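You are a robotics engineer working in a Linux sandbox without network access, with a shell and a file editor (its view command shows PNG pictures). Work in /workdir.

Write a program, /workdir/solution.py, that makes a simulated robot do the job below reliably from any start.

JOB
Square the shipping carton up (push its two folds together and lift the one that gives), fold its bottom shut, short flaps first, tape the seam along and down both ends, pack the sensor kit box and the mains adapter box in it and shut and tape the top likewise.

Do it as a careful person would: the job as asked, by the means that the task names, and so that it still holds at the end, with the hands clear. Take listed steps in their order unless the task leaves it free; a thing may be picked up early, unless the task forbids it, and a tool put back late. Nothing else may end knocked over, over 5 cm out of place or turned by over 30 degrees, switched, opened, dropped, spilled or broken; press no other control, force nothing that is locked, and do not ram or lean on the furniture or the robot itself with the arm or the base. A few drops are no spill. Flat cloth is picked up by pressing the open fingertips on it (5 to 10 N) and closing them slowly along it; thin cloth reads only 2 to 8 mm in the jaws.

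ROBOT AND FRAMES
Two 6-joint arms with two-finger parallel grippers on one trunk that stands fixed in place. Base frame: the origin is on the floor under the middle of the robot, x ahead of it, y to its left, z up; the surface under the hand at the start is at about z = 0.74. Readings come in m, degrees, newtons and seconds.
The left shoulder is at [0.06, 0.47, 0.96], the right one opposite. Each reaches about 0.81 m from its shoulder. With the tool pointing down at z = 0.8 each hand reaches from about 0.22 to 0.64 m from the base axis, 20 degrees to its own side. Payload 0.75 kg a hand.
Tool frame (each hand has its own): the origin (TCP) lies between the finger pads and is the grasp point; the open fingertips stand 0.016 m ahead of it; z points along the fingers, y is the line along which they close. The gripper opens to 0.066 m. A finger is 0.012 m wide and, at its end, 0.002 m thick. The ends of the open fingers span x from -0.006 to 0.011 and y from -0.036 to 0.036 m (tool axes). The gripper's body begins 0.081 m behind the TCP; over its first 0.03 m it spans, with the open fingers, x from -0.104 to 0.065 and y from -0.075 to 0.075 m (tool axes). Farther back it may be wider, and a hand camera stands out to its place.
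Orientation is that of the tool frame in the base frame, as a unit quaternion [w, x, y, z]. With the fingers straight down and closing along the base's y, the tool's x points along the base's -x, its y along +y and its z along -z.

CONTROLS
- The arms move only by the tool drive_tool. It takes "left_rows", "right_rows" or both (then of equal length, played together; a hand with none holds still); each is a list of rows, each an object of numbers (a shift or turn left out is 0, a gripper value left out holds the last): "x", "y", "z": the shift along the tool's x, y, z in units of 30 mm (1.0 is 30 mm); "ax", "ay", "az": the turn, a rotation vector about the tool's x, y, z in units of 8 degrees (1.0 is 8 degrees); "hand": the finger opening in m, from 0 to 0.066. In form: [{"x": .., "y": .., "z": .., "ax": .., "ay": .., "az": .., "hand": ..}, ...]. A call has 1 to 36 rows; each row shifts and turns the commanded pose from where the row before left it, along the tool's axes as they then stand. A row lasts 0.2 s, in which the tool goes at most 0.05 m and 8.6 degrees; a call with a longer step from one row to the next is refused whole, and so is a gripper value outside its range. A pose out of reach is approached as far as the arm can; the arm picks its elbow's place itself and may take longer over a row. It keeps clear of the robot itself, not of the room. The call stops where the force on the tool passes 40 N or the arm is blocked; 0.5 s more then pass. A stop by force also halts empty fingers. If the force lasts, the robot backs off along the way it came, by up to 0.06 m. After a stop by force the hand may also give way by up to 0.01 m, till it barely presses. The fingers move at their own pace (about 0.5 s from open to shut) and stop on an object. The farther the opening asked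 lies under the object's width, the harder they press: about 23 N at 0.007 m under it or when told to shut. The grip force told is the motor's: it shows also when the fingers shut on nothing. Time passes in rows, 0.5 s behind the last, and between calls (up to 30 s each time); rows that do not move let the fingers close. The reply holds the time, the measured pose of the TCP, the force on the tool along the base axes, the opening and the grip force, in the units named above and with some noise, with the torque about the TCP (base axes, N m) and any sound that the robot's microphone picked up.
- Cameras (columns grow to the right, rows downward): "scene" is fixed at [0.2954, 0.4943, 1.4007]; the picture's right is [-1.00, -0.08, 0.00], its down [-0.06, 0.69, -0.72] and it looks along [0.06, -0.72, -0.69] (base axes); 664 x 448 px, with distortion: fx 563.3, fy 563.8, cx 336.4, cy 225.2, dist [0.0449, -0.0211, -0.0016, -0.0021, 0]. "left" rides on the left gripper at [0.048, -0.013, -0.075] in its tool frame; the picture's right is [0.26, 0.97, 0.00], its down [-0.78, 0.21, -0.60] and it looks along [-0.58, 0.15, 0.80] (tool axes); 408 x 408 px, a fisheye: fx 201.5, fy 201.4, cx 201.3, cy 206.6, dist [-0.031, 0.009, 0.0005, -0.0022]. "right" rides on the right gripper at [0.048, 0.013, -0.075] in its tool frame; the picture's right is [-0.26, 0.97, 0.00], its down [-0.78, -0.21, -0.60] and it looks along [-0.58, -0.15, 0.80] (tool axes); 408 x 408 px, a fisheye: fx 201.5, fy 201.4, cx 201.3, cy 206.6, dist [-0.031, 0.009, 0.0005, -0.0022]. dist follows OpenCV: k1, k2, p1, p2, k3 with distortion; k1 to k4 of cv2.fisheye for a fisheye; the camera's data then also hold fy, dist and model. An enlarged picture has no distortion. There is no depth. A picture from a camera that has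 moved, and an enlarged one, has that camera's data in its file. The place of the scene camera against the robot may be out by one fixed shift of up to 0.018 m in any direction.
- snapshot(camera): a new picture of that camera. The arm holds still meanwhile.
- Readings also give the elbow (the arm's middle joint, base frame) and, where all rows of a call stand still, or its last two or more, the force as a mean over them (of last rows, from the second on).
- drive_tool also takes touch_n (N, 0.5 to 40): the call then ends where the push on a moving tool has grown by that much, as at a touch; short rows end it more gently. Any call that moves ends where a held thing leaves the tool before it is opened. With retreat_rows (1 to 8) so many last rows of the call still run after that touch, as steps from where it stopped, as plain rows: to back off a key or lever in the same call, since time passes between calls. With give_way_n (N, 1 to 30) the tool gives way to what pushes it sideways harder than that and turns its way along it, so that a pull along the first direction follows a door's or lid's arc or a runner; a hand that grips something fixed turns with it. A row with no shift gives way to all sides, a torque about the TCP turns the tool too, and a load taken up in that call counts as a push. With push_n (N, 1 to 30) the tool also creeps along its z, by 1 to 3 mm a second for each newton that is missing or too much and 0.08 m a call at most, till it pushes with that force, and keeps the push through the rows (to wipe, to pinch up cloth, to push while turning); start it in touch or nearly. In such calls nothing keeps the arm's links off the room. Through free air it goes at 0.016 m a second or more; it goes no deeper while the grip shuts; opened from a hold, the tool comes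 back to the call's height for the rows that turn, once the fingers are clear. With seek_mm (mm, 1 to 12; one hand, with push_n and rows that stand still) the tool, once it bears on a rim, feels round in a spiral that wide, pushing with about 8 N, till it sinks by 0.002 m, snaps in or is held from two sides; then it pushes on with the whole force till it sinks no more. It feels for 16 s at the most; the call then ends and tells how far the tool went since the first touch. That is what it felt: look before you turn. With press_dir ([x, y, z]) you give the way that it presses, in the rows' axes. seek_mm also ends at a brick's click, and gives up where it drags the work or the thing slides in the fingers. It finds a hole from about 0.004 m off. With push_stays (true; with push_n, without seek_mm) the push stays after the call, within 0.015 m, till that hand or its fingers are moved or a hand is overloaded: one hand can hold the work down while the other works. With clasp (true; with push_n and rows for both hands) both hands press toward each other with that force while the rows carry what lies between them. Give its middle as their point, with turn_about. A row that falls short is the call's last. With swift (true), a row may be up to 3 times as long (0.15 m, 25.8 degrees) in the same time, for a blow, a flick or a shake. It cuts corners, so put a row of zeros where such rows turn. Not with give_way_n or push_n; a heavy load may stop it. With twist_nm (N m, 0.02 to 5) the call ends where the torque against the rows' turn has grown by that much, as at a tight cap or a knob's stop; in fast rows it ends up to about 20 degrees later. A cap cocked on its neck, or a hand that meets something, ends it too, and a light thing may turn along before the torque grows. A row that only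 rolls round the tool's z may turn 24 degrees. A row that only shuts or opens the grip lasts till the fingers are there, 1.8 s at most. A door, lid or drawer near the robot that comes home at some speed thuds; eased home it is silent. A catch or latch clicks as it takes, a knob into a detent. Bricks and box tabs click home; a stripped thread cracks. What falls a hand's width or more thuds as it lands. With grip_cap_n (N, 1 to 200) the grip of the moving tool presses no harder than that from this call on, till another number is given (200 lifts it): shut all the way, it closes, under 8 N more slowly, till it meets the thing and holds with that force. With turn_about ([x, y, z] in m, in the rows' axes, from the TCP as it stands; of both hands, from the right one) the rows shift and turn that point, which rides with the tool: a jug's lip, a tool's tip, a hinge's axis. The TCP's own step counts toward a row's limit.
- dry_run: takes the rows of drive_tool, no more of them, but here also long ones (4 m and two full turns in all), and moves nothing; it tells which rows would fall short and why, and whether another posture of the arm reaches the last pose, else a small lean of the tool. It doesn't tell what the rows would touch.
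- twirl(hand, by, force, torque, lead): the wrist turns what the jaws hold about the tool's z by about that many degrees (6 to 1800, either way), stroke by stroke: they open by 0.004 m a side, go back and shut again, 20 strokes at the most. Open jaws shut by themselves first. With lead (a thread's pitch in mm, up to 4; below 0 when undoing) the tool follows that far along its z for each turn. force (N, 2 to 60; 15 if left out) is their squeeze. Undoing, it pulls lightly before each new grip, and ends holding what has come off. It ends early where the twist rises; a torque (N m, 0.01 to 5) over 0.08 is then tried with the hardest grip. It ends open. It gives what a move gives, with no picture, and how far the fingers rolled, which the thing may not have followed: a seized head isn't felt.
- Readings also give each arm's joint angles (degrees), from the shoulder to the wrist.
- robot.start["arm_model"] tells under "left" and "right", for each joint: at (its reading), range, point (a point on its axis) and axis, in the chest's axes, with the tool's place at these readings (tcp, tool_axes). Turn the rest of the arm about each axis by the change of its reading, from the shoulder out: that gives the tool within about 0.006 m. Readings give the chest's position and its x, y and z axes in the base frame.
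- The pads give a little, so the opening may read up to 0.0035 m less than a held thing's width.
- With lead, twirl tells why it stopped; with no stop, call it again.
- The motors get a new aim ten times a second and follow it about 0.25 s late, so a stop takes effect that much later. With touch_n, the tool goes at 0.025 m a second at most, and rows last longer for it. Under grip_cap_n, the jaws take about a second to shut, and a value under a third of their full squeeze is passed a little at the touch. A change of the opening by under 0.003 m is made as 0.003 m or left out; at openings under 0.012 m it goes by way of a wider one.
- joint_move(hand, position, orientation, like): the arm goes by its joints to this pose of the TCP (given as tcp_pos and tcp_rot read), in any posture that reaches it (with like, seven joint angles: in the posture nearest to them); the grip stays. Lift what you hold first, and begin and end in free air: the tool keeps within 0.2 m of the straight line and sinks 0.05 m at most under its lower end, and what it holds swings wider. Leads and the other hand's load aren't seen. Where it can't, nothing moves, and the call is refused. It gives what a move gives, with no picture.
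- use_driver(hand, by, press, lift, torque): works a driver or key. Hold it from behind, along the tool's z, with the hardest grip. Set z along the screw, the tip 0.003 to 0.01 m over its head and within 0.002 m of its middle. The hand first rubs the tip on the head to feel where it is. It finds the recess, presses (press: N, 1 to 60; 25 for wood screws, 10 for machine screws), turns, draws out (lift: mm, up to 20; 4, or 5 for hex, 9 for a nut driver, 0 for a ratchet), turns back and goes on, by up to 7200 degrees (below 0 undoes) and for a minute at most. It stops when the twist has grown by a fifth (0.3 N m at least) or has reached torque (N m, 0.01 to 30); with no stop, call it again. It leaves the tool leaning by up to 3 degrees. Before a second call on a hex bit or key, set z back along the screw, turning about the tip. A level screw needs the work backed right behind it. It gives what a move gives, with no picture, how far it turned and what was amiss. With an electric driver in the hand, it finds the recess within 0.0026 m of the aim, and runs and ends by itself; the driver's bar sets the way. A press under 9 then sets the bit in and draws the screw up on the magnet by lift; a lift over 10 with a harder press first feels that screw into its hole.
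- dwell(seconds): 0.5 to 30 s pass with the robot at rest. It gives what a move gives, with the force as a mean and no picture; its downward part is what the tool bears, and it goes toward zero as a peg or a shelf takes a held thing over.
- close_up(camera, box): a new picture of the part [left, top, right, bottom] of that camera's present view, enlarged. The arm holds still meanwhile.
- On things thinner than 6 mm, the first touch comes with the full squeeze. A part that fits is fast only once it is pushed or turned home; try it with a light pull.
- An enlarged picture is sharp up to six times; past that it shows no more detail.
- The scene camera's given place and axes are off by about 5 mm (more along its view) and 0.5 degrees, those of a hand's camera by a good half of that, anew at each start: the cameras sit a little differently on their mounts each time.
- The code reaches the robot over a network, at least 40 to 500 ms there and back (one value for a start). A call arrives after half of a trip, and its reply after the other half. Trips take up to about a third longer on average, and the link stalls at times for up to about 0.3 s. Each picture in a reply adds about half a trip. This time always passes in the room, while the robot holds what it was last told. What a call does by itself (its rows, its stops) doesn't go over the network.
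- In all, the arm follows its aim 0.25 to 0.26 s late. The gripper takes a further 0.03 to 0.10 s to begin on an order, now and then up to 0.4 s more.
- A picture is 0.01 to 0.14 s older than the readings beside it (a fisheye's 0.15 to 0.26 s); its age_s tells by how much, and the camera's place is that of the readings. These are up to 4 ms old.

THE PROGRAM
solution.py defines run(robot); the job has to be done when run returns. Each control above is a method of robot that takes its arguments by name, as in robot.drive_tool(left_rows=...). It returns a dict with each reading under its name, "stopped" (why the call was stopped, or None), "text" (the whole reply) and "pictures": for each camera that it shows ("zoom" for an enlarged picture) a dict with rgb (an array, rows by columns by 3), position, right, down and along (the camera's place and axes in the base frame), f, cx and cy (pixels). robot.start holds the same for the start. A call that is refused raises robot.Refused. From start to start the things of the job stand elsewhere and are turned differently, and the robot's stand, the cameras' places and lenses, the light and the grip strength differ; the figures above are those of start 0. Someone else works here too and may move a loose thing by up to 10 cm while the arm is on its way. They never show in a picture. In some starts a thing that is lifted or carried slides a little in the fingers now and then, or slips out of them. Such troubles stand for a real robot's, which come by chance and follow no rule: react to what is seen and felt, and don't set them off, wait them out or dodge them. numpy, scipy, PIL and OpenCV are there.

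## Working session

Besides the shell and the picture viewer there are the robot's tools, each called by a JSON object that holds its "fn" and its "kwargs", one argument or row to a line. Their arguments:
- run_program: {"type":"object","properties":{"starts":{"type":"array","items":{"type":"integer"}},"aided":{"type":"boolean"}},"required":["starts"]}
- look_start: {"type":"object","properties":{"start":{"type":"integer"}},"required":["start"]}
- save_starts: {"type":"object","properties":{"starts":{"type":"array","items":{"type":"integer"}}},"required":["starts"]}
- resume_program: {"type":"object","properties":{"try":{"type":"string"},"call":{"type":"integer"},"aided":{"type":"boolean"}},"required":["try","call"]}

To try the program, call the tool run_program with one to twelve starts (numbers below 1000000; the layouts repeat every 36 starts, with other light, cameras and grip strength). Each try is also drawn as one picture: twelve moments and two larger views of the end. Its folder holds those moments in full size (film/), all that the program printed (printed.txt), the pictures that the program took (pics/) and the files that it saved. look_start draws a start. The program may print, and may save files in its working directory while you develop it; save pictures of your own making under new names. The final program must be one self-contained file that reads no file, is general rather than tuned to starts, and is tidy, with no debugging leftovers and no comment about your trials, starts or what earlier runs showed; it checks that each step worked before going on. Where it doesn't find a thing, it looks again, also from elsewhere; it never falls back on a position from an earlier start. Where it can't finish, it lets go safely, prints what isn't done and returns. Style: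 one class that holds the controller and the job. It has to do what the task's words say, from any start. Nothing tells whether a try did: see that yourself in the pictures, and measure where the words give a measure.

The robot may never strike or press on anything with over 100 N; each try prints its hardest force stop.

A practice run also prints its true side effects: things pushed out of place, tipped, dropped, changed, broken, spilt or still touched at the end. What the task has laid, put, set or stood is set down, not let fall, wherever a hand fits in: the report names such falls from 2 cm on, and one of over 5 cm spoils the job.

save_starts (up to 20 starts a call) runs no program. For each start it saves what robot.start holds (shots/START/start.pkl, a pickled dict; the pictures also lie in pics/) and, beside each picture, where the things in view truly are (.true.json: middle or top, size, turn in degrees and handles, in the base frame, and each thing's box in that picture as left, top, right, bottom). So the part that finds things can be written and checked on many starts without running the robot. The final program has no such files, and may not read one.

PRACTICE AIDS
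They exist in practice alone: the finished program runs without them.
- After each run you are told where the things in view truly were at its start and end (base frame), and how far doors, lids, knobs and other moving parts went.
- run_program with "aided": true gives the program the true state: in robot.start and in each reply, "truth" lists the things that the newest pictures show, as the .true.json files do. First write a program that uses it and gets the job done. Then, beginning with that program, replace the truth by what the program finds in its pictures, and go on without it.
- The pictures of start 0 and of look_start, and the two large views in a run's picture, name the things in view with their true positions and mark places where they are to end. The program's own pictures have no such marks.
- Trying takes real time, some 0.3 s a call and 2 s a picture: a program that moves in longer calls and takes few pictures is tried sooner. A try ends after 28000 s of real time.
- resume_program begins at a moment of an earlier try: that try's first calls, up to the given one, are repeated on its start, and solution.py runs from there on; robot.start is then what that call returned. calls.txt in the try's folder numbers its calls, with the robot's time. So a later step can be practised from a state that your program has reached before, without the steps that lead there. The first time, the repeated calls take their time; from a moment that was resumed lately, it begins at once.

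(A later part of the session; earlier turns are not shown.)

```bash
cd /workdir; sed -n 330,600p src/e_job.py
```

```text
        self.go(0.015, **{h: way[0] for h, way in ways.items()})
        self.settle(*ways)
        return ways

    def stand_up(self):
        """Clasp the lying carton square and stand it on its top flaps."""
        if self.stance == "lying":
            lean = WIDE * np.sin(np.radians(self.shear))
            self.place[:2] += heading(self.place[2])[:2] * lean
            options = [self.clasp_ways(self.place, self.middle(), (-90, 0), 0, -Y * up, (pitch, 0), (0.02, 0.025 + 2 * lean))
                       for pitch, up in product((0, 8, -8), (0.014, 0.028))]
            self.clasp(self.best_clasp(options), 0.05, 8)
            self.place_carton("inverted", *self.middle())
            self.see_carton(spread=0.012, shear=8)
        require(self.stance == "inverted", "the carton doesn't stand")

    def turning_choices(self, begin, end):
        return self.best_clasp([self.clasp_ways(begin, end, (0, roll), tool_roll, -0.018 * Z, (8, -8))
                                for roll, tool_roll in product((180, -180), (180, 0))])

    def shows_tape(self, view, spots):
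        """Which spots (along, across, up) of the carton show more of the tape's colour than the card on both sides."""
        points = np.array([[self.spot(along, across, up) for across in (on, -0.05, 0.05)] for along, on, up in spots])
        return tints(view, points)[..., 2] @ (1, -0.5, -0.5) * in_sight(view, points[:, 0]) > 0.12

    def is_bottom_up(self):
        """Upside down and shut or upright and open, the carton has the same outline; its tape tells which it is."""
        before = self.carton_state()
        self.place_carton("inverted", *self.place, **dict.fromkeys(FLAPS, 90.0))
        if np.any([self.shows_tape(view, SEAM) for view in self.views], 0).mean() < 0.6:
            self.place_carton("upright", *self.place, **dict(zip(FLAPS, before[1][4:] * (before[0] == "upright"))))
        self.last_seen = [self.carton_state()]
        return self.stance == "inverted"

    def turn_over(self):
        if self.is_bottom_up():
            places = [self.middle() + (-nearer, left, 0) for nearer, left in ((0, 0), (0, 0.025), (0.02, 0.025), (0.02, 0.05))]
            place = max(places, key=lambda place: min(least(self.turning_choices(place - (0, 0.012, 0), place)), 8))
            self.carry(place, 0.015)
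            self.clasp(self.turning_choices(self.place, place), 0.05, 6)
            self.place_carton("upright", *place, **dict.fromkeys(FLAPS, 0.0))
            self.last_seen = []
            self.see_carton(spread=0.012)
        require(not self.is_bottom_up(), "the carton is still upside down")

    def carry_choices(self, start, end, lift):
        """Ways to move the carton between two fingertips. These grip the card when they meet it squarely or at a wide slant."""
        stages = [(0, 0.03, 0.04), (0, 0, 0.03), (0, 0, 0)] + [(share, lift, 0) for share in np.linspace(0, 1, 4)]
        stages += [(1, 0.001, 0), (1, 0.001, 0.03), (1, 0.04, 0.05)]
        frames = [(*carton_frame(self.stance, *(start + (end - start) * share)), up, off) for share, up, off in stages]
        attitudes = list(product((0, 25, -25, 50, -50), (90, -90)))
        return [self.on_carton(h, [[tips_at(p + C @ (SIDE[h] * (LONG + SKIN + off), 0, 0.015 + up),
                                            C @ turn(0, cant) @ aim(90 + 90 * SIDE[h], 51, roll)) for p, C, up, off in frames]
                                   for cant, roll in attitudes], 0, [1 - abs(cant) / 200 for cant, _ in attitudes])
                for h in HANDS]

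    def carry(self, end, within=0.012):
        """Move the carton to a place (x, y, yaw); once it is packed, it slides."""
        for _ in range(3):
            if np.linalg.norm((self.place - end) * (1, 1, 0.003)) < within:
                return
            self.clasp(self.carry_choices(self.place, vec(*end), 0.015 * (self.stance == "inverted")), 0, 4.5)
            self.place_carton(self.stance, *end)
            self.see_carton()

    # ---- flaps

    def on_flap(self, name, angle, radius, off=0.0):
        """A point off the outer face of an upper flap that is folded in by `angle`, and the way to push it in."""
        hinge, axes = flap_frame(name, angle)
        return self.spot(*(hinge + axes @ (0, radius, SKIN + off))), -self.carton[1] @ axes[:, 2]

    def crease_choice(self, hand):
        """A way to fold a short flap right down with one finger and pinch it against its wall, so that it stays."""
        t, w = self.carton[1].T[:2]
        out = t * SIDE[hand]
        stages = [(0, 0.035, 22)] + [(a, 0.002, lean) for a, lean in zip(SHORT_FOLD, (22, 20, 16, 12, 8, 8))]
        ways = []
        for pitch in (72, 64):
            way = []
            for angle, off, lean in stages:
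                R = rotation(np.cross(Z, out) * np.radians(lean)) @ aim(bearing(-w), pitch)
                finger = R[:, 1] * np.sign(R[:, 1] @ out) * 0.034
                way.append(tips_at(self.on_flap(hand, angle, 0.045, off)[0] - w * 0.035 + finger, R))
            pinch = tips_at(self.spot(SIDE[hand] * (LONG - 0.002), -0.035, LOW_HINGE - 0.024), R)
            ways.append(way + [pinch, (pinch[0] + Z * 0.07 + out * 0.015, R), (pinch[0] + Z * 0.13 + out * 0.06, R)])
        return self.from_above(hand, ways, 0.066, [1, 0.8])

    def reach_flaps(self, **flaps):
        """Bring hands to flaps, each given as its name and its (angle, radius, distance off) stages; gives their ways.

        Closed fingertips come from their own side; two open ones on the near flap keep the carton from turning."""
        t, w = self.carton[1].T[:2]
        ways = {}
        for hand, (name, stages) in flaps.items():
            points = np.array([self.on_flap(name, *stage)[0] for stage in stages])
            outside, yaw, width = np.sign(stages[0][2]), bearing(-SIDE[hand] * t), 0
            if name in HANDS:
                points, attitudes = points - 0.035 * w, product(yaw + vec(0, 12, -12), (42, 34), (90, -90))
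            elif name == "near" and outside > 0:
                points, attitudes, width = points + 0.014 * t, product([bearing(-w)], (30, 38)), 0.066
            else:
                attitudes = product(yaw + outside * vec(12, 0, -15), (62, 55, 46))
            options = [[tips_at(p, aim(*attitude)) for p in points] for attitude in attitudes]
            choice = self.from_above(hand, options, width, [0.95 ** k for k in range(len(options))])
            ways.update(self.descend(choice, grip=width))
        return ways

    def back(self, hand, wall):
        """Put a hand against a wall, so that the carton can't slide away from the other; gives the way off."""
        off = 0.007 if wall == "far" else 0.001
        clear, backing = self.reach_flaps(**{hand: (wall, [(0, -0.014, 0.035), (0, -0.014, off)])})[hand]
        self.go(0.008, **{hand: backing})
        return {hand: [clear, (clear[0] + Z * 0.05, clear[1])]}

    def fold(self, ways, names, angles, force):
        """Go on through the hands' ways, pushing flaps through a row of angles; a hand without a way pushes back."""
        push = {h: np.array([force * min(k, 1) * self.on_flap(names[h], min(angle, 90), 0)[1] for k, angle in enumerate(angles)])
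                for h in ways}
        self.go(0.01, **{h: ways[h][1] for h in ways})
        self.note("fold 0")
        ways = {h: ways[h][1:len(angles) + 1] for h in ways}
        for h, mate in zip(HANDS, HANDS[::-1]):
            if h not in ways:
                ways[h], push[h] = [self.goal(h)] * len(angles), self.push[h] - push[mate] * (1, 1, 0)
        self.go(0.009, push=push, **ways)
        self.note("fold end")

    def crease(self, *hands):
        """Fold short flaps right down, and keep them pinched against their walls; gives the ways off."""
        ways = {}
        for h in hands:
            ways.update(self.descend(self.crease_choice(h), grip=0.066))
        self.fold(ways, {h: h for h in hands}, SHORT_FOLD, 3.5)
        self.go(0.01, push={h: np.zeros(3) for h in hands}, **{h: ways[h][-3] for h in hands})
        self.note("short down")
        down = [h for h in hands if self.pose(h)[0][2] - self.goal(h)[0][2] < 0.015]
        if down:
            self.grip(**dict.fromkeys(down, 0.004))
        self.note("pinched")
        self.place_carton(self.stance, *self.place, **{h: 98 if h in down else 30 for h in hands})
        self.last_seen = []
        off = {h: ways[h][-2:] for h in hands}
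        if len(down) < len(hands):
            self.unpinch(off)
            raise Trouble("a short flap didn't go down")
        return off

    def unpinch(self, ways):
        self.grip(**dict.fromkeys(ways, 0.066))
        self.go(0.02, **ways)

    def fold_flap(self, hand, name, last=90):
        """Fold a flap down and stay on it, pressing the carton to the table; gives the way off."""
        radius, lead = (0.042, 0) if name in HANDS else (0.057, 0.01 * (name == "near"))
        angles = np.linspace(np.clip(self.flaps[name] - 15, -12, 20), last, 6)
        stages = [(min(angles[0], self.flaps[name]), 0.04), (angles[0], 0.004)] + [(a, 0.004 - lead * heading(a)[0]) for a in angles[1:]]
        stages += [(65, 0.005), (40, 0.015), (25, 0.05)]
        ways = self.reach_flaps(**{hand: (name, [(angle, radius, off) for angle, off in stages])})
        self.fold(ways, {hand: name}, angles, 3.5 + 100 * lead)
        self.go(push={hand: -8 * Z}, **{hand: [self.goal(hand)] * 2})
        self.place_carton(self.stance, *self.place, **{name: last})
        self.note("long down")
        return {hand: ways[hand][-3:]}

    def crease_backed(self, hand):
        """Crease one short flap while the other hand backs the other end; gives the way off."""
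        mate = HANDS[hand == "left"]
        backing, off = self.back(mate, mate), self.crease(hand)
        self.go(0.015, push={mate: np.zeros(3)}, **backing)
        return off

    def let_up(self, ways, hand, name):
        """Leave a long flap, which springs back halfway, and check that the hand had it right down."""
        tips = self.tips(hand)
        self.go(0.012, push={h: np.zeros(3) for h in ways}, **ways)
        self.place_carton(self.stance, *self.place, **{n: 50 for n in ("near", "far") if self.flaps[n] > 80})
        self.last_seen = []
        self.see_carton()
        _, across, up = (tips - self.carton[0]) @ self.carton[1]
        if 'DRAW' in globals(): print('   let up', name, round(1000 * (WIDE - across * FLAPS[name][1])), round(1000 * (up - HIGH_HINGE)))
        down = np.degrees(np.arctan2(WIDE - across * FLAPS[name][1], max(up - HIGH_HINGE - 0.006, 0.008))) > 62
        self.place_carton(self.stance, *self.place, **{name: 50 if down else 15})
        self.last_seen = []
        require(down, f"the {name} flap didn't go down")

    def folded(self, *names):
        return all(self.flaps[name] > (68 if name in HANDS else 32) for name in names)

    def shut_bottom(self):
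        """The empty carton slides easily, so one hand always works against the other."""
        if standing := [h for h in HANDS if not self.folded(h)]:
            self.carry(self.middle(), 0.025)
            self.unpinch(self.crease(*HANDS) if len(standing) == 2 else self.crease_backed(*standing))
            self.see_carton()
            self.mark('short')
        require(self.folded(*HANDS), "a short flap stands out")
        for hand, name, mate, wall in (("right", "far", "left", "near"), ("left", "near", "right", "far")):
            if not self.folded(name):
                self.carry(self.middle(), 0.025)
                self.let_up({**self.back(mate, wall), **self.fold_flap(hand, name)}, hand, name)

    def shut_top(self):
        """Over the boxes the right flap can't be creased, so it is held until the near flap keeps it in."""
        if not self.folded("near"):
            self.carry(self.middle(), 0.025)
            if max(self.flaps["near"], self.flaps["far"]) > 10:
                self.splay_long_flaps()
            off = self.crease_backed("left")
            self.fold_flap("right", "right", 116)
            self.unpinch(off)
            off = self.fold_flap("left", "near")
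            self.shift(0.012, right=0.04 * Z - 0.06 * self.carton[1][:, 0])
            self.place_carton(self.stance, *self.place, right=90)
            self.let_up(off, "left", "near")
            self.mark('near')
        if not self.folded("far"):
            self.carry(self.middle(), 0.04)
            self.let_up({**self.fold_flap("left", "near"), **self.fold_flap("right", "far")}, "right", "far")

    def splay_long_flaps(self):
        """Bend the long flaps outwards, so that a hand fits into the carton."""
        names, angles = {"left": "near", "right": "far"}, (0, -25, -50, -72)
        stages = [(a, 0.052, -0.007) for a in angles] + [(-25, 0.052, -0.03)]
        t = self.carton[1][:, 0]
        ways = self.reach_flaps(**{h: (name, [(max(self.flaps[name], 0), 0.052, -0.03)] + stages) for h, name in names.items()})
        self.fold(ways, names, angles, -2.5)
        self.go(0.012, push={h: np.zeros(3) for h in HANDS}, **{h: ways[h][-1] for h in HANDS})
        self.shift(0.02, **{h: Z * 0.06 + SIDE[h] * 0.02 * t for h in HANDS})
        self.place_carton(self.stance, *self.place, near=-32, far=-32)
        self.see_carton()

    # ---- packing

    def deck_grips(self, name):
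        centre, yaw = self.things[name]
        return [("left", [(centre + Z * up, aim(yaw + back, 83)) for up in (0.09, 0.021, 0.08)], 1) for back in (0, 180)]

    def is_packed(self, name):
        centre, C = self.carton
        return np.all(abs((self.things[name][0] - centre) @ C)[:2] < (LONG, WIDE))

    def pack(self, name):
        """Take a box from the deck and set it down in the carton, across the seam."""
        if not self.is_packed(name):
            self.park(name)
            self.carry(self.middle(), 0.025)
            if max(self.flaps["near"], self.flaps["far"]) > -18:
                self.splay_long_flaps()
            require(max(self.flaps["near"], self.flaps["far"]) < -18, "the long flaps don't stay open")
            self.pick(name, self.deck_grips)
            self.confirm_carton("right")
            w, way = self.carton[1][:, 1], []
            for along, height, lean in SET_DOWN[name]:
                R = rotation(w * np.radians(lean)) @ aim(bearing(-w), 83)
                way.append((vec(*self.spot(along)[:2], TABLE + height) - R @ self.held["left"]["offset"], R))
            self.approach(self.choose([("left", way, 1)], ["load", "carton", *FLAPS], 0.066))
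            for pose in way[1:]:
                self.go(0.008, left=pose)
                self.note("lower " + name)
                require(self.pose("left")[0][2] - pose[0][2] < 0.02, f"the {name} doesn't go down into the carton")
            self.release("left")
            self.note_place(name, (*self.spot(along)[:2], bearing(w)))
            self.go(0.01, left=way[-2::-1])
            self.recheck(name, [self.look("left")])
            self.see_carton()
            require(self.is_packed(name), f"the {name} isn't in the carton")
        del self.solids[name]
        self.packed.add(name)
```

```bash
cd /workdir; cat src/f_tape.py
```

```text
class Tape(Job):
    # ---- the tape gun

    def gun_choice(self, centre, yaw):
        G = turn(2, yaw)
        options = [("right", [(centre + G @ GRASP + Z * up, turn(2, skew) @ G @ GUN_TOOL) for up in (0.06, 0, 0.06)],
                    0.9 ** abs(skew)) for skew in (0, 3, -3, 6, -6, 9, -9)]
        return self.choose(options, [GUN, "handle", "table", "load"], 0.06, bends=(1,))

    def hold_gun(self, offset, axes):
        self.gun_in_hand = self.gun_seen = offset, axes
        self.hold("right", GUN, offset, axes, GUN_BALLS)
        self.working_point["right"] = offset + axes @ ROLLER

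    def see_gun_in_hand(self):
        """Measure where the gun's origin and its axes lie in the tool's frame; tells whether it showed well."""
        view = dict(self.look("right"), slopes=np.zeros((6, 12)))
        (p, R), (offset, axes) = self.pose("right"), self.gun_seen
        scatter = block_diag(np.diag([0.007, 0.001, 0.006, 1.5, 6, 2]) ** 2, self.doubt)

        def held(v):
            spin = axes @ rotation(np.radians(v[3:6]))
            return offset + axes @ (v[:3] + GRASP) - spin @ GRASP, spin

        best = 0.6
        for droop in (0, 8, -8, 16):
            values, _, quality = self.fit([view], lambda v: gun_shape(p + R @ held(v)[0], R @ held(v)[1]),
                                          vec(0, 0, 0, 0, droop, 0), scatter, (45, 22, 10, 4))
            if 'DRAW' in globals() and (quality > best or not droop): self._hand = values[:6] * (1000, 1000, 1000, 1, 1, 1), quality
            if quality > best:
                best, self.gun_seen = quality, held(values)
            if best > 0.7:
                break
        return best > 0.6

    def close_on_handle(self, way):
        self.go(0.015, right=blend(way[0], way[1], 0.6))
        self.settle("right")
        self.go(0.01, right=way[1])
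        self.settle("right")
        self.grip(right=0)
        if abs(self.opening("right") - 0.0215) > 0.004:
            self.release("right", 0.06)
            raise Trouble("the grip on the tape gun missed")
        del self.solids[GUN], self.solids["handle"]

    def take_gun(self):
        self.come_to(GUN, lambda: self.gun_choice(*self.things[GUN]), 0.06)
        hand, way = self.gun_choice(*self.things[GUN])[:2]
        self.gun_home = self.gun_home or self.things[GUN]
        require(hand and self.lie == "face up", "the tape gun can't be gripped as it lies")
        self.close_on_handle(way)
        self.hold_gun(-GUN_TOOL.T @ GRASP, GUN_TOOL.T)
        self.go(0.015, right=way[2])

    def return_gun(self):
        """Lay the gun back. Its head droops in the fingers, and is turned level again as it meets the table."""
        centre, yaw = self.gun_home
        way = self.approach(self.gun_choice(centre, yaw))["right"]
        self.note("gun over")
        self.go(0.008, right=way[1], push={"right": -2 * Z})
        self.release("right", 0.06)
        self.note_place(GUN, (*centre[:2], yaw))
        self.gun_home = None
        self.go(0.015, right=way[2], push={"right": np.zeros(3)})

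    def lay_gun_flat(self):
        """Tip a gun that stands on its edge onto its side with a fingertip, face up if there is room."""
        centre, yaw = self.things[GUN]
        G = turn(2, yaw) @ LIES[self.lie][0]
        top = vec(*(centre + G @ ROLL)[:2], TABLE + 0.095)
        options = [("right", [tips_at(top + side * G[:, 2] * off + Z * up, aim(bearing(top - self.shoulder["right"]), pitch))
                              for off, up in ((0.055, 0.05), (0.055, 0), (-0.035, 0), (-0.035, 0.06))], merit)
                   for (side, merit), pitch in product(((1, 1), (-1, 0.3)), (80, 60, 45))]
        way = self.approach(self.choose(options, [GUN, "handle"], 0), grip=0)["right"]
        self.go(0.008, right=way[1:])

    def hang_gun(self):
        """Lift the gun by the end of its handle, so that it swings down between the fingers."""
        for _ in range(2):
            centre, yaw = self.things[GUN]
            G = turn(2, yaw) @ LIES[self.lie][0]
            end, options = centre + G @ TAIL, []
            for back, pitch, inward in product((0, 180), (90, 72, 55), (0, 0.08, 0.16)):
                R, upright = aim(yaw + back, pitch), aim(yaw + back, 90)
                top = end + unit((self.shoulder["right"] + 0.3 * X - end) * (1, 1, 0)) * inward + Z * 0.29
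                options.append(("right", [(end - 0.07 * R[:, 2], R), (end, R), (end + 0.2 * Z, R), (top, upright)], pitch / 90 - inward))
            way = self.approach(self.choose(options, [GUN, "handle", "table"], 0.06), grip=0.06)["right"]
            if self.recheck(GUN, [self.look("right")]) < 0.006:
                break
        self.close_on_handle(way)
        side = np.sign(G[:, 1] @ way[1][1][:, 1])
        axes = np.column_stack([Z, side * Y, -side * X])
        self.hold_gun(-axes @ TAIL, axes)
        self.go(0.012, right=way[2:])

    def lay_hanging_gun(self):
        """Set the hanging gun's nose on the table near its place, and lower its handle so that it lies face up."""
        (centre, yaw), options = self.gun_home, []
        for nearer, turned in product((0.02, 0.06, 0.1), (0, 12, -12)):
            G = turn(2, yaw + turned)
            nose = centre + G @ (NOSE - nearer * X)
            R = G @ turn(1, 90) @ self.gun_in_hand[1].T
            way = [(nose + G @ turn(1, angle) @ (TAIL - NOSE) + Z * up, R)
                   for angle, up in ((85, 0.025), (85, 0), (70, 0), (52, 0), (34, 0), (16, 0), (0, 0), (0, 0.08))]
            options.append(("right", way, 1 - nearer - abs(turned) / 200))
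        way = self.approach(self.choose(options, ["load", "table"], 0.06))["right"]
        self.note("gun hangs")
        self.go(0.01, right=way[1:-1], push={"right": -2 * Z})
        self.release("right", 0.06)
        self.go(0.015, right=way[-1], push={"right": np.zeros(3)})

    def put_gun_back(self):
        """Lay the gun back in its place, from the hand or from wherever it has fallen."""
        for _ in range(8):
            if not self.gun_home:
                return
            if "right" in self.held:
                hanging = self.gun_in_hand[1][2, 0] > 0.99
                self.lay_hanging_gun() if hanging else self.return_gun()
                continue
            self.find(GUN, self.overview("right"))
            self.note("gun found")
            if not self.lie.startswith("face"):
                self.lay_gun_flat()
            elif self.lie == "face up" and self.gun_choice(*self.things[GUN])[3] > 3:
                self.take_gun()
            else:
                self.hang_gun()
        require(not self.gun_home, "the tape gun isn't back in its place")

    # ---- taping

    def roller_at(self, along, up, lean):
        """The right hand's pose with the roller's axle at a place over the seam and the handle leaning ahead."""
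        t, w = self.carton[1].T[:2]
        offset, axes = self.gun_in_hand
        tool = rotation(w * np.radians(lean)) @ np.column_stack([-Z, -t, w]) @ axes.T
        return self.spot(along, self.steer, up) - tool @ (offset + axes @ ROLLER), tool

    def holding_choice(self):
        """A way for the left hand to press both long flaps down, then to move aside and hold the carton by its rim."""
        yaw = self.place[2] + 180
        ways = [[tips_at(self.spot(along, across, HIGH_HINGE + SKIN + up), aim(yaw + swing, pitch))
                 for along, across, up, swing, pitch in ((0.01, 0, 0.08, 0, first), (0.01, 0, 0.04, 0, first), (0.01, 0, 0, 0, first),
                                                         (0.01, 0, 0.03, 0, first), (0.07, -0.03, 0.048, 0, first),
                                                         (0.055, -0.052, 0.033, -48, 45), (0.055, -0.052, 0, -48, 45),
                                                         (0.055, -0.06, 0.05, -48, 45))] for first in (50, 57, 44)]
        return self.on_carton("left", ways, 0.06, [1, 0.9, 0.8])

    def taping_choice(self):
        way = [self.roller_at(*stage[:3]) for stage in TAPE_START + TAPE_UP + TAPE_ON + TAPE_OFF + TAPE_DOWN + TAPE_CLEAR]
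        return self.choose([("right", way, 1)], ["carton", *FLAPS], 0.02, bends=(1,))

    def taping_place(self):
        """The place and turn of the carton at which both arms can best tape it."""
        start, best = self.place.copy(), (0, None)
        sagged = GUN_TOOL.T @ turn(1, 10)
        self.gun_in_hand = -sagged @ GRASP, sagged
        for yaw, y, x in product((127, 122, 132), (-0.155, -0.135, -0.175), self.station() + vec(0, 0.025, -0.025)):
            self.place_carton(self.stance, x, y, yaw)
            score = min(self.taping_choice()[3], self.holding_choice()[3], 8)
            if score > best[0]:
                score = min(score, least(self.carry_choices(start, self.place, 0.01)))
                if 'DRAW' in globals(): print('   station', self.place, round(score, 1))
                best = max(best, (score, (x, y, yaw)), key=lambda option: option[0])
            if best[0] >= 8:
                break
        self.place_carton(self.stance, *start)
        if best[1] is None:
            raise Trouble("no room to tape the carton")
        return best[1]

    def roll(self, stages):
        """Take the roller through its stages. While the tape hangs on the carton, only a lost gun ends this."""
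        t, bend = self.carton[1][:, 0], np.sign(self.target["right"][4])
        for along, up, lean, ahead, upward in stages:
            for change in (0, -2, 2, -4, 4, -7, 7):
                try:
                    self.go(0.006, left=self.goal("left"), right=self.roller_at(along, up, lean + change),
                            push={"left": self.push["left"] * Z - 0.6 * ahead * t, "right": ahead * t + upward * Z})
                    break
                except Trouble:
                    require(not self.has_lost("right"), "the tape gun has slipped out")
                    if self.inverse("right", self.roller_at(along, up, lean + change), bend) is not None:
                        break
            self.note(f"roll {along} {up} {lean} {change}")

    def follow_seam(self, stages):
        """Roll through stages, and steer the roller back to the seam after each; gives its place on the carton."""
        for stage in stages:
            self.roll([stage])
            self.see_gun_in_hand()
            (offset, axes), (p, R) = self.gun_seen, self.pose("right")
            along, aside, up = (p + R @ (offset + axes @ ROLLER) - self.carton[0]) @ self.carton[1]
            self.steer = np.clip(self.steer - 0.6 * aside, -0.02, 0.02)
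            self.note(f"steer {along * 1000:.0f} {aside * 1000:.0f} {up * 1000:.0f} > {self.steer * 1000:.0f} |")
            if along < stage[0] - 0.045:
                self.roll([(along, 0.1, stage[2] / 2, 0, 0), TAPE_CLEAR[-1]])
                raise Trouble("the roller is stuck")
        return along, aside, up

    def tape_wall(self, stages):
        """Roll along an end wall, and again more firmly while the roll stays silent or the roller ends beside the seam."""
        for _ in range(3):
            before = len(self.heard)
            _, aside, _ = self.follow_seam([(along, up, lean, ahead * self.firmness, upward) for along, up, lean, ahead, upward in stages])
            silent = "rip" not in self.heard[before:]
            if not silent and abs(aside) < 0.01:
                break
            self.firmness = min(self.firmness + 0.2 * silent, 1.5)

    def lay_strip(self):
        """Lay one strip up the right end, along the seam and down the left end; tells whether it is in one piece."""
        for _ in range(3):
            self.approach(self.taping_choice(), exactly=False)
            if self.see_gun_in_hand():
                break
            self.shift(right=0.05 * Z)
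        else:
            raise Trouble("can't make out the tape gun in the hand")
        self.note("steer 0 0")
        self.hold_gun(*self.gun_seen)
        self.confirm_carton("left")
        hold = self.approach(self.holding_choice(), grip=0.06)["left"]
        self.go(0.01, left=hold[1])
        self.go(0.008, left=hold[2], push={"left": -10 * Z})
        self.place_carton(self.stance, *self.place, near=90, far=90)
        self.note("held")
        self.roll(TAPE_START[:1])
        self.settle("right")
        self.follow_seam(TAPE_START[1:])
        self.heard = ""
        self.tape_wall(TAPE_UP)
        self.follow_seam(TAPE_ON)
        self.go(0.015, left=hold[3], push={"left": np.zeros(3)})
        self.go(0.015, {"left": 0}, left=hold[4:6])
        self.go(0.008, left=hold[6], push={"left": -11 * Z})
        self.mark('mid')
        top = self.follow_seam(TAPE_OFF)[2]
        for stage in TAPE_EDGE:
            if self.follow_seam([stage])[2] < top - 0.009:
                break
        self.tape_wall(TAPE_DOWN)
        self.mark('laid')
        return "snap" not in self.heard

    def cut(self):
        """Lean the gun back onto its blade and draw it away; the roll is heard if the tape still hangs on."""
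        for more in (0, 3, 6):
            self.roll([(along, up, lean - more, *push) for along, up, lean, *push in TAPE_CUT])
            self.heard = ""
            self.roll(TAPE_CLEAR[:1])
            if "rip" not in self.heard.rpartition("snap")[2]:
                break
        self.roll(TAPE_CLEAR[1:])
        self.shift(0.015, left=Z * 0.05)

    def is_taped(self):
        """Whether the tape lies on both long flaps all along the seam, and down both ends."""
        seam = np.any([self.shows_tape(view, SEAM) for view in self.views], 0)
        ends = [self.shows_tape(view, [(SIDE[view["hand"]] * (LONG + SKIN), 0, up) for up in (0.038, 0.026)]) for view in self.views]
        if 'DRAW' in globals(): print('   tape', seam * 1, np.array(ends).ravel() * 1)
        return min(self.flaps["near"], self.flaps["far"]) > 68 and seam.all() and np.all(ends)

    def tape(self):
        if not self.strip_laid:
            self.steer = 0.0
            self.carry(self.taping_place())
            self.mark('carried')
            self.take_gun()
            whole = self.lay_strip()
            self.cut()
            self.strip_laid = whole
        self.put_gun_back()
        self.see_carton()
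        whole, self.strip_laid = self.strip_laid, False
        if not (whole and self.is_taped()):
            self.firmness = min(self.firmness + 0.15, 1.5)
            raise Trouble("the tape doesn't lie right" if whole else "the tape was cut short")

    # ---- the job

    def recover(self):
        """After a mishap, get both hands free and empty, and see how things stand."""
        lost = [(h, thing["name"]) for h, thing in self.held.items() if self.has_lost(h)]
        for hand, name in lost:
            self.release(hand)
        self.back_off()
        for hand in [h for h, thing in self.held.items() if thing["name"] in BOXES]:
            self.put_on_deck(hand)
        self.put_gun_back()
        if self.stance in ("inverted", "upright"):
            self.see_carton()
        for name in self.things.keys() & BOXES.keys() - self.solids.keys() - self.packed:
            self.find(name)

    def succeeds(self, what, step):
        for attempt in range(ATTEMPTS):
            try:
                if attempt:
                    self.recover()
                step()
                return True
            except (Trouble, self.robot.Refused) as trouble:
                print(f"Could not {what}: {trouble}.")
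                self.note("trouble")
        with suppress(Trouble):
            self.recover()
        return False

    def steps(self):
        return [("look over the table", self.survey),
                ("set the two boxes aside", self.clear_table),
                ("square the carton up", self.square_up),
                ("stand it on its top", self.stand_up),
                ("fold its bottom shut", self.shut_bottom),
                ("tape its bottom", self.tape),
                ("turn it over", self.turn_over),
                (f"pack the {ADAPTER}", partial(self.pack, ADAPTER)),
                (f"pack the {KIT}", partial(self.pack, KIT)),
                ("fold its top shut", self.shut_top),
                ("tape its top", self.tape)]

    def work(self):
        steps = self.steps()
        while steps and self.succeeds(*steps[0]):
            self.mark(steps[0][0])
            del steps[0]
        for hand in HANDS:
            with suppress(Trouble):
                self.stand_by(hand)
        print("Not done: " + "; ".join(what for what, _ in steps) + "." if steps else "The carton is packed and taped.")
```

```bash
cd /workdir; cat src/a_geom.py src/d_sight.py
```

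```text
from contextlib import suppress
from functools import partial
from itertools import cycle, product

import numpy as np
import cv2
from scipy.linalg import block_diag
from scipy.spatial.transform import Rotation

X, Y, Z = np.eye(3)
HANDS = ("left", "right")
SIDE = {"left": 1, "right": -1}
ATTEMPTS = 5

# The arm: link lengths (m), joint ranges (degrees) and the fingertips' lead over the TCP.
ELBOW = np.array([0.0596, 0.0, 0.3])
FOREARM, HAND, TIP = 0.3, 0.1998, 0.016
JOINTS = [0, 1, 3, 4, 5, 6]
LOW = np.array([-175.0, -104, 2, -175, -105, -175]) + 2
HIGH = np.array([175.0, 70, 178, 175, 126, 175]) - 2
STIFFNESS = np.array([45.0, 230, 200, 60, 45, 10.5])
LAG = np.array([0.2, 0.55, 0.42, 0.1, 0.2, 0.3])
SAG = np.array([0.0, 0.35, 0.3, 0.3, 0.0, -0.3])
TABLE, DECK = 0.74, 0.833

# The carton's frame: x along the seam to the robot's left, y across it to the near side, origin amid the walls.
LONG, WIDE, LOW_HINGE, HIGH_HINGE, FLAP, SKIN = 0.107, 0.0765, 0.0465, 0.0505, 0.075, 0.002
FLAPS = {"left": X, "right": -X, "near": Y, "far": -Y}
MIDDLE_HEIGHT = {"lying": TABLE + WIDE + SKIN, "inverted": TABLE + HIGH_HINGE + FLAP, "upright": TABLE + HIGH_HINGE + SKIN}
KIT, ADAPTER, GUN, PACK = "sensor kit box", "mains adapter box", "tape gun", "flat carton"
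BOXES = {ADAPTER: np.array([0.082, 0.05, 0.04]), KIT: np.array([0.11, 0.054, 0.04])}
BOX_BALLS = np.array([(along, 0, 0, 0.032) for along in (-0.03, 0, 0.03)])

# The tape gun's frame: origin amid its handle, x towards the roller, z along the roller's axle.
TAIL, GRASP, ROLL, ROLLER = np.array([(-0.042, 0, 0), (0.038, 0, -0.003), (0.1255, 0.027, 0), (0.23, -0.033, 0)])
NOSE = np.array([0.244, 0, -0.028])
GUN_BALLS = np.array([(-0.045, 0, 0, 0.022), (-0.005, 0, 0, 0.022), (*ROLL, 0.062),
                      (0.19, -0.02, 0, 0.033), (0.226, -0.028, 0, 0.028)])


class Trouble(Exception):
    """A step that could not be done."""


def require(condition, trouble):
    if not condition:
        raise Trouble(trouble)


def vec(*values):
    return np.array(values, float)


def unit(v):
    return np.asarray(v, float) / np.linalg.norm(v)


def wrap(degrees, period=360):
    return (degrees + period / 2) % period - period / 2


def turn(axis, degrees):
    """Rotation matrices about base axis 0, 1 or 2, for one angle or an array of them."""
    a = np.radians(degrees)
    R = np.zeros(np.shape(a) + (3, 3))
    i, j = (axis + 1) % 3, (axis + 2) % 3
    R[..., axis, axis] = 1
    R[..., i, i] = R[..., j, j] = np.cos(a)
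    R[..., j, i] = np.sin(a)
    R[..., i, j] = -np.sin(a)
    return R


def rotvec(R):
    return Rotation.from_matrix(R).as_rotvec()


def rotation(v):
    return Rotation.from_rotvec(v).as_matrix()


def heading(degrees):
    return turn(2, degrees)[:, 0]


def bearing(v):
    return float(np.degrees(np.arctan2(v[1], v[0])))


def aim(yaw, pitch, roll=0):
    """Tool axes: pointing along `yaw`, `pitch` below the level; at roll 0 the camera bracket is on top."""
    return turn(2, yaw) @ turn(1, 90 + pitch) @ turn(2, roll)


def tips_at(point, R):
    """The tool pose that puts the fingertips at a point."""
    return np.asarray(point, float) - TIP * R[:, 2], R


def blend(a, b, t):
    return a[0] + (b[0] - a[0]) * t, rotation(rotvec(b[1] @ a[1].T) * t) @ a[1]


def block(centre, size, R=np.eye(3)):
    """A cuboid to keep clear of."""
    return np.asarray(centre, float), np.asarray(size, float) / 2, R


def gap_to(solid, points):
    centre, half, R = solid
    d = np.abs((points - centre) @ R) - half
    return np.linalg.norm(np.maximum(d, 0), axis=-1) + np.minimum(d.max(axis=-1), 0)


def steps(a, b, shift, degrees, whole=True):
    """How many steps of at most this shift and turn lead from one pose to another."""
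    angle = np.degrees(np.arccos(np.clip((np.sum(a[1] * b[1]) - 1) / 2, -1, 1)))
    count = max(np.linalg.norm(b[0] - a[0]) / shift, angle / degrees)
    return max(1, int(np.ceil(count))) if whole else count


def between(poses):
    """The poses with others filled in between them."""
    filled = [poses[0]]
    for a, b in zip(poses, poses[1:]):
        parts = steps(a, b, 0.04, 12)
        filled += [blend(a, b, (k + 1) / parts) for k in range(parts)]
    return filled


def least(choices):
    """The lowest score among some hands' chosen ways."""
    return min(choice[3] for choice in choices)


def flap_frame(name, angle):
    """In the carton's frame: the middle of an upper flap's hinge, and its axes along, away from and off the hinge."""
    out, a = FLAPS[name], np.radians(angle)
    hinge = out * (LONG, WIDE, 0) + Z * (LOW_HINGE if out[0] else HIGH_HINGE)
    return hinge, np.column_stack([np.cross(Z, out), Z * np.cos(a) - out * np.sin(a), out * np.cos(a) + Z * np.sin(a)])


GUN_TOOL = aim(0, 51, 180)
# How the gun can lie: its axes at yaw 0, and its handle's height over the table.
LIES = {"face up": (np.eye(3), 0.029), "face down": (turn(0, 180), 0.029),
        "on its roll": (turn(1, -21) @ turn(0, -90), 0.033), "on its roller": (turn(1, -7) @ turn(0, 90), 0.018)}
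# Opening the flat carton: the angle of its short walls, and the push along them (N).
OPENING = [(11, 6), (11, 9), (11, 12), (25, 11), (40, 9), (55, 7), (72, 6), (92, 6), (108, 6), (124, 5), (108, 5), (92, 4)]
SHORT_FOLD = (0, 25, 50, 75, 100, 122)
# How a box goes in: its middle along the seam and over the table, and how far the hand leans to the left.
SET_DOWN = {ADAPTER: [(-0.03, 0.22, 18), (-0.035, 0.08, 18), (-0.052, 0.045, 18)],
            KIT: [(-0.015, 0.22, 14), (0, 0.13, 5), (0.015, 0.08, 0), (0.015, 0.047, 0), (0, 0.044, 0), (0, 0.028, 0)]}
SEAM = [(along, across, HIGH_HINGE + SKIN) for along in np.linspace(-0.09, 0.09, 5) for across in (-0.008, 0.008)]
# The roller's way: its axle along the seam and up, the gun's lean ahead, and the push along the seam and up (N).
TAPE_START = [(-0.16, 0.003, -40, 0, 0), (-0.135, 0.003, -40, 0, 0)]
TAPE_UP = [(-0.1213, 0.003, -40, 5, 0), (-0.1213, 0.022, -40, 5, 1.5), (-0.1213, 0.042, -34, 5, 1.5)]
TAPE_ON = [(-0.1213, 0.055, -26, 2.5, 1.5), (-0.1213, 0.069, -20, 0.5, 1.5), (-0.105, 0.07, -15, 1, 0),
           (-0.095, 0.0648, -10, 1, -5), (-0.06, 0.0648, 0, 1, -6), (-0.02, 0.0648, 15, 1, -6)]
TAPE_OFF = [(0.01, 0.0648, 19, 1, -6), (0.04, 0.0648, 23, 1, -5.5), (0.07, 0.0648, 28, 1, -5), (0.095, 0.0648, 38, 0.5, -4.5)]
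TAPE_EDGE = [(0.112, 0.063, 46, 0.5, -3)] + [(along, 0.054, 53, 0, -1) for along in (0.122, 0.13, 0.138, 0.146)]
TAPE_DOWN = [(0.1213, 0.05, 57, -5.5, -1), (0.1213, 0.04, 62, -6.5, 0), (0.1213, 0.03, 62, -6.5, 0), (0.1213, 0.018, 62, -6.5, 0)]
TAPE_CUT = [(0.1213, 0.012, 62, -6.5, 0), (0.1213, 0.013, 52, -4, 0), (0.1213, 0.014, 44, -4, 0), (0.1213, 0.014, 37, -3, 0)]
TAPE_CLEAR = [(0.155, 0.019, 38, 0, 0), (0.15, 0.09, 25, 0, 0), (-0.08, 0.11, 0, 0, 0)]
# Where else to look for the carton: changes of its x, y and yaw, the least first.
NEARBY = sorted(product((0, 0.045, -0.045, 0.09, -0.09), (0, 0.045, -0.045, 0.09, -0.09), (0, 22, -22)),
                key=lambda move: np.hypot(*move[:2]) + 0.002 * abs(move[2]))
class Sight(Arms):
    def __init__(self, robot):
        super().__init__(robot)
        self.mount = {h: np.zeros(3) for h in HANDS}
        one_arm = np.diag([0.6, 0.5, 0.6, 2.7, 1.2, 2.8]) ** 2
        self.doubt = block_diag(one_arm, one_arm)
        self.things = {}
        self.lie = "face up"
        self.solids["unknown"] = block((0.55, 0, TABLE), (0.7, 1.6, 0.26))

    # ---- looking

    def look(self, hand):
        picture = self.call("snapshot", camera=hand)["pictures"][hand]
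        q, (p, R) = self.reading(hand)
        y = self.opening(hand) / 2
        mate = HANDS[hand == "left"]
        fingers = [(0.002, s * (y + out), z, r) for s in (-1, 1)
                   for out, z, r in ((0.001, 0.011, 0.008), (0.004, 0, 0.011), (0.008, -0.013, 0.015),
                                     (0.013, -0.028, 0.02), (0.022, -0.04, 0.026), (0.02, -0.06, 0.026))]
        view = {key: picture[key] for key in ("f", "fy", "cx", "cy", "dist")}
        view.update(hand=hand, reading=(q, (p, R)), colour=cv2.GaussianBlur(picture["rgb"].astype("f4"), (0, 0), 0.7) + 12,
                    camera=((picture["position"] - p) @ R, np.array([picture[k] for k in ("right", "down", "along")]) @ R),
                    fingers=np.array(fingers), mate=self.spheres(mate, self.joints(mate)))
        return self.placed(view)

    def placed(self, view):
        """A view with its camera and the robot's outline where the calibration now puts them."""
        hand, (q, pose) = view["hand"], view["reading"]
        p, R = self.corrected(hand, q, pose)
        axes, shifts = self.levers(hand, q + self.offset[hand], TIP * Z)
        slopes = np.zeros((6, 2, 6))
        slopes[:, HANDS.index(hand)] = np.hstack([axes, np.radians(shifts)]).T
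        centres, radii = view["mate"]
        return dict(view, position=p + R @ (view["camera"][0] + self.mount[hand]), axes=view["camera"][1] @ R.T,
                    tips=p + TIP * R[:, 2], slopes=slopes.reshape(6, 12),
                    robot=(np.vstack([p + view["fingers"][:, :3] @ R.T, centres]), np.r_[view["fingers"][:, 3], radii + 0.008]))

    def watch(self, hand, point, attitudes, distance):
        """Look at a point from the first of the (yaw, pitch, roll) attitudes that can be had, or else from the shoulder."""
        tools = [aim(*attitude) for attitude in attitudes]
        tools += [aim(bearing(point - self.shoulder[hand]), pitch) for pitch in (55, 70, 38)]
        options = [(hand, [tips_at(point - R[:, 2] * distance, R)], 0.9 ** k) for k, R in enumerate(tools)]
        self.approach(self.choose(options, width=0.066), grip=0.066, exactly=False)
        return self.look(hand)

    def overview(self, hand, pitches=(92, 66)):
        """Look over a hand's half of the table."""
        y = 0.14 if hand == "left" else -0.3
        spots = [(vec(0.34 + (92 - pitch) * 0.0015, y, 1.05), pitch) for pitch in pitches]
        return [self.watch(hand, spot, [(0, pitch), (0, pitch - 8), (0, pitch + 8)], 0) for spot, pitch in spots]

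    def fit(self, views, shape, guess, scatter, reaches=(20, 8, 4)):
        """Fit a shape's values and corrections of the joint offsets, whose common covariance is `scatter`."""
        n = len(guess)
        slopes = block_diag(np.eye(n), np.vstack([view["slopes"] for view in views]))
        noise = np.r_[np.zeros(n), np.tile([0.25] * 3 + [0.001] * 3, len(views))]
        prior, spread = np.r_[guess, np.zeros(6 * len(views))], slopes @ scatter @ slopes.T + np.diag(noise ** 2)
        values, left, quality = align(views, shape, prior, spread, reaches)
        gain = np.linalg.solve(spread, slopes @ scatter).T
        return np.r_[guess, np.zeros(12)] + gain @ (values - prior), scatter - gain @ (spread - left) @ gain.T, quality

    def locate(self, views, shape, guess, spread):
        """A shape's values near a guess, and the share of its outline that shows there."""
        values, _, quality = self.fit(views, shape, guess, block_diag(np.diag(spread) ** 2, self.doubt))
        return values[:-12], quality

    def shape_of(self, name, floor, lie):
        if name == GUN:
            axes, height = LIES[lie]
            return lambda v: gun_shape(vec(v[0], v[1], TABLE + height), turn(2, v[2]) @ axes)
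        if name == PACK:
            return pack_shape
        return box_shape(name, floor, carton_shape(self.stance)(self.carton_state()[1])[0] if self.stance == "upright" else ())

    def search(self, name, views, floor=TABLE):
        """Where on the table or the deck a thing shows in some views; None if it doesn't."""
        best, merit = None, 0
        for guess, score in candidates(views, name, floor):
            for end, lie in product((0,) if name in BOXES else (0, 180), LIES if name == GUN else [self.lie]):
                values, quality = self.locate(views, self.shape_of(name, floor, lie), guess + (0, 0, end), (0.012, 0.012, 5))
                if 'LOUD' in globals(): print('   search', name, lie, values, round(score, 2), round(quality, 2))
                on_deck = gap_to(self.solids["deck"], vec(*values[:2], DECK - 0.01)) < 0
                least = 0.3 if name == PACK else 0.48
                if on_deck == (floor == DECK) and score > 0.12 and quality > least and score * quality ** 2 > merit:
                    best, merit, self.lie = values, score * quality ** 2, lie
        return best

    def note_place(self, name, values, floor=TABLE):
        """Keep a thing's place (x, y, yaw) and keep clear of it."""
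        x, y, yaw = values
        height = {GUN: LIES[self.lie][1], PACK: 0.007}.get(name, 0.02)
        centre, R = vec(x, y, floor + height), turn(2, yaw)
        self.things[name] = centre, wrap(yaw)
        if name == GUN:
            R = R @ LIES[self.lie][0]
            self.solids[GUN] = block(centre + R @ (0.157, 0.018, 0), (0.172, 0.127, 0.058), R)
            self.solids["handle"] = block(centre, (0.14, 0.03, 0.04), R)
        else:
            self.solids[name] = block(centre, (0.36, 0.25, 0.014) if name == PACK else BOXES[name], R)

    def find(self, name, views=()):
        """Find a thing in the views at hand, or else in new ones from elsewhere."""
        for pitches in (None, (92, 66), (80, 55)):
            if pitches:
                views = self.overview("left", pitches) + self.overview("right", pitches)
            for floor in (TABLE, DECK) if name in BOXES else (TABLE,):
                if views and (values := self.search(name, views, floor)) is not None:
                    return self.note_place(name, values, floor)
        raise Trouble(f"can't find the {name}")

    def recheck(self, name, views):
        """Look for a thing where it was, or else all over the table; tell by how much its place has changed."""
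        before, yaw = self.things[name]
        floor = DECK if before[2] > DECK else TABLE
        values, quality = self.locate(views, self.shape_of(name, floor, self.lie), (*before[:2], yaw), (0.008, 0.008, 4))
        if 'DRAW' in globals(): print('   recheck', name, values, round(quality, 2))
        if quality > 0.55:
            self.note_place(name, values, floor)
        else:
            self.find(name, views)
        centre, now = self.things[name]
        return np.linalg.norm(centre - before) + 0.001 * abs(wrap(now - yaw))

    # ---- getting ready

    def calibrate(self, views):
        """Find the joints' offsets from how the flat carton shows in one view after another."""
        scatter = None
        for view in views:
            view, quality = self.placed(view), 0
            if scatter is not None:
                values, narrowed, quality = self.fit([view], pack_shape, place, scatter, (30, 14, 7, 4))
            if quality < 0.38 and (guess := self.search(PACK, [view])) is not None:
                fresh = block_diag(np.diag([0.04, 0.04, 8]) ** 2, self.doubt)
                values, narrowed, quality = self.fit([view], pack_shape, guess, fresh)
            if 'LOUD' in globals(): print('   calib', view['hand'], round(quality, 2), values if quality else '')
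            if quality >= 0.38:
                place, scatter, self.doubt = values[:3], narrowed, narrowed[3:, 3:]
                self.note_place(PACK, place)
                for hand, change in zip(HANDS, values[3:].reshape(2, 6)):
                    self.offset[hand] = self.offset[hand] + change
                    self.target[hand] = self.target[hand] + change

    def map_table(self, views):
        """Find the table's near edge and what else stands on the table."""
        matches, sights = zip(*(chart(view, "table", TABLE) for view in views))
        free = np.any([cv2.medianBlur(match.astype(np.float32), 5) > 0.38 for match in matches], 0)
        seen = np.any(sights, 0)
        share = free.sum(1) / np.maximum(seen.sum(1), 20)
        self.edge = GRID[np.argmax(share > 0.5), 0, 0]
        other = seen & ~free & (GRID[..., 0] > self.edge + 0.02)
        for name in (KIT, ADAPTER, GUN, "handle"):
            other &= gap_to(self.solids[name], GRID + Z * (TABLE + 0.02)) > (0.012 if name in BOXES else 0.03)
        tall = cv2.morphologyEx(other.astype(np.uint8), cv2.MORPH_OPEN, np.ones((9, 9), np.uint8)) > 0
        fronts = np.where(tall, GRID[..., 0], 1.0).min(0)
        first = 0
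        for j in range(1, len(fronts) + 1):
            if j == len(fronts) or np.ptp(fronts[first:j + 1]) > 0.02:
                x, (y0, y1) = fronts[first:j].min(), GRID[0, [first, j - 1], 1]
                if x < self.edge + 0.5:
                    self.solids[f"clutter {j}"] = block((x + 0.2, (y0 + y1) / 2, TABLE), (0.43, y1 - y0 + 0.03, 0.26))
                first = j
        self.solids["back"] = block((self.edge + 0.65, 0, TABLE), (0.3, 1.6, 0.62))
        del self.solids["unknown"]

    def survey(self):
        views = {}
        for hand in HANDS if self.tips("right")[1] < -0.15 else HANDS[::-1]:
            self.mount[hand] = np.zeros(3)
            views[hand] = self.overview(hand)
            view = dict(views[hand][-1], robot=(np.zeros((0, 3)), np.zeros(0)))
            p, R = self.pose(hand)
            error = align([view], finger_shape(p, R), np.zeros(6), np.diag([0.25] * 3 + [0.003] * 3) ** 2, (14, 6, 3))[0]
            self.mount[hand] = error[3:] @ R - 0.002 * Z
        views = [self.placed(view) for view in views["right"] + views["left"]]
        self.find(PACK, views)
        for hand, attitudes in (("right", [(80, 70, 0), (60, 52, 90)]), ("left", [(-45, 68, 0), (-90, 55, 0), (-90, 52, 90)])):
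            for yaw, pitch, roll in attitudes:
                others = [(yaw * share, pitch - lower, roll) for lower in (0, 10, 20) for share in (1, 0.7, 0.45)]
                with suppress(Trouble):
                    views.append(self.watch(hand, self.things[PACK][0], others, 0.24))
            self.stand_by(hand)
        self.calibrate(views)
        views = [self.placed(view) for view in views]
        for name in (GUN, KIT, ADAPTER):
            self.find(name, views[:4])
        self.map_table(views)

    def stand_by(self, *hands):
        for hand in hands:
            self.approach(self.choose([(hand, [tips_at(vec(0.3, 0.36 * SIDE[hand], 1.06), aim(0, 80))], 1)]), exactly=False)
```

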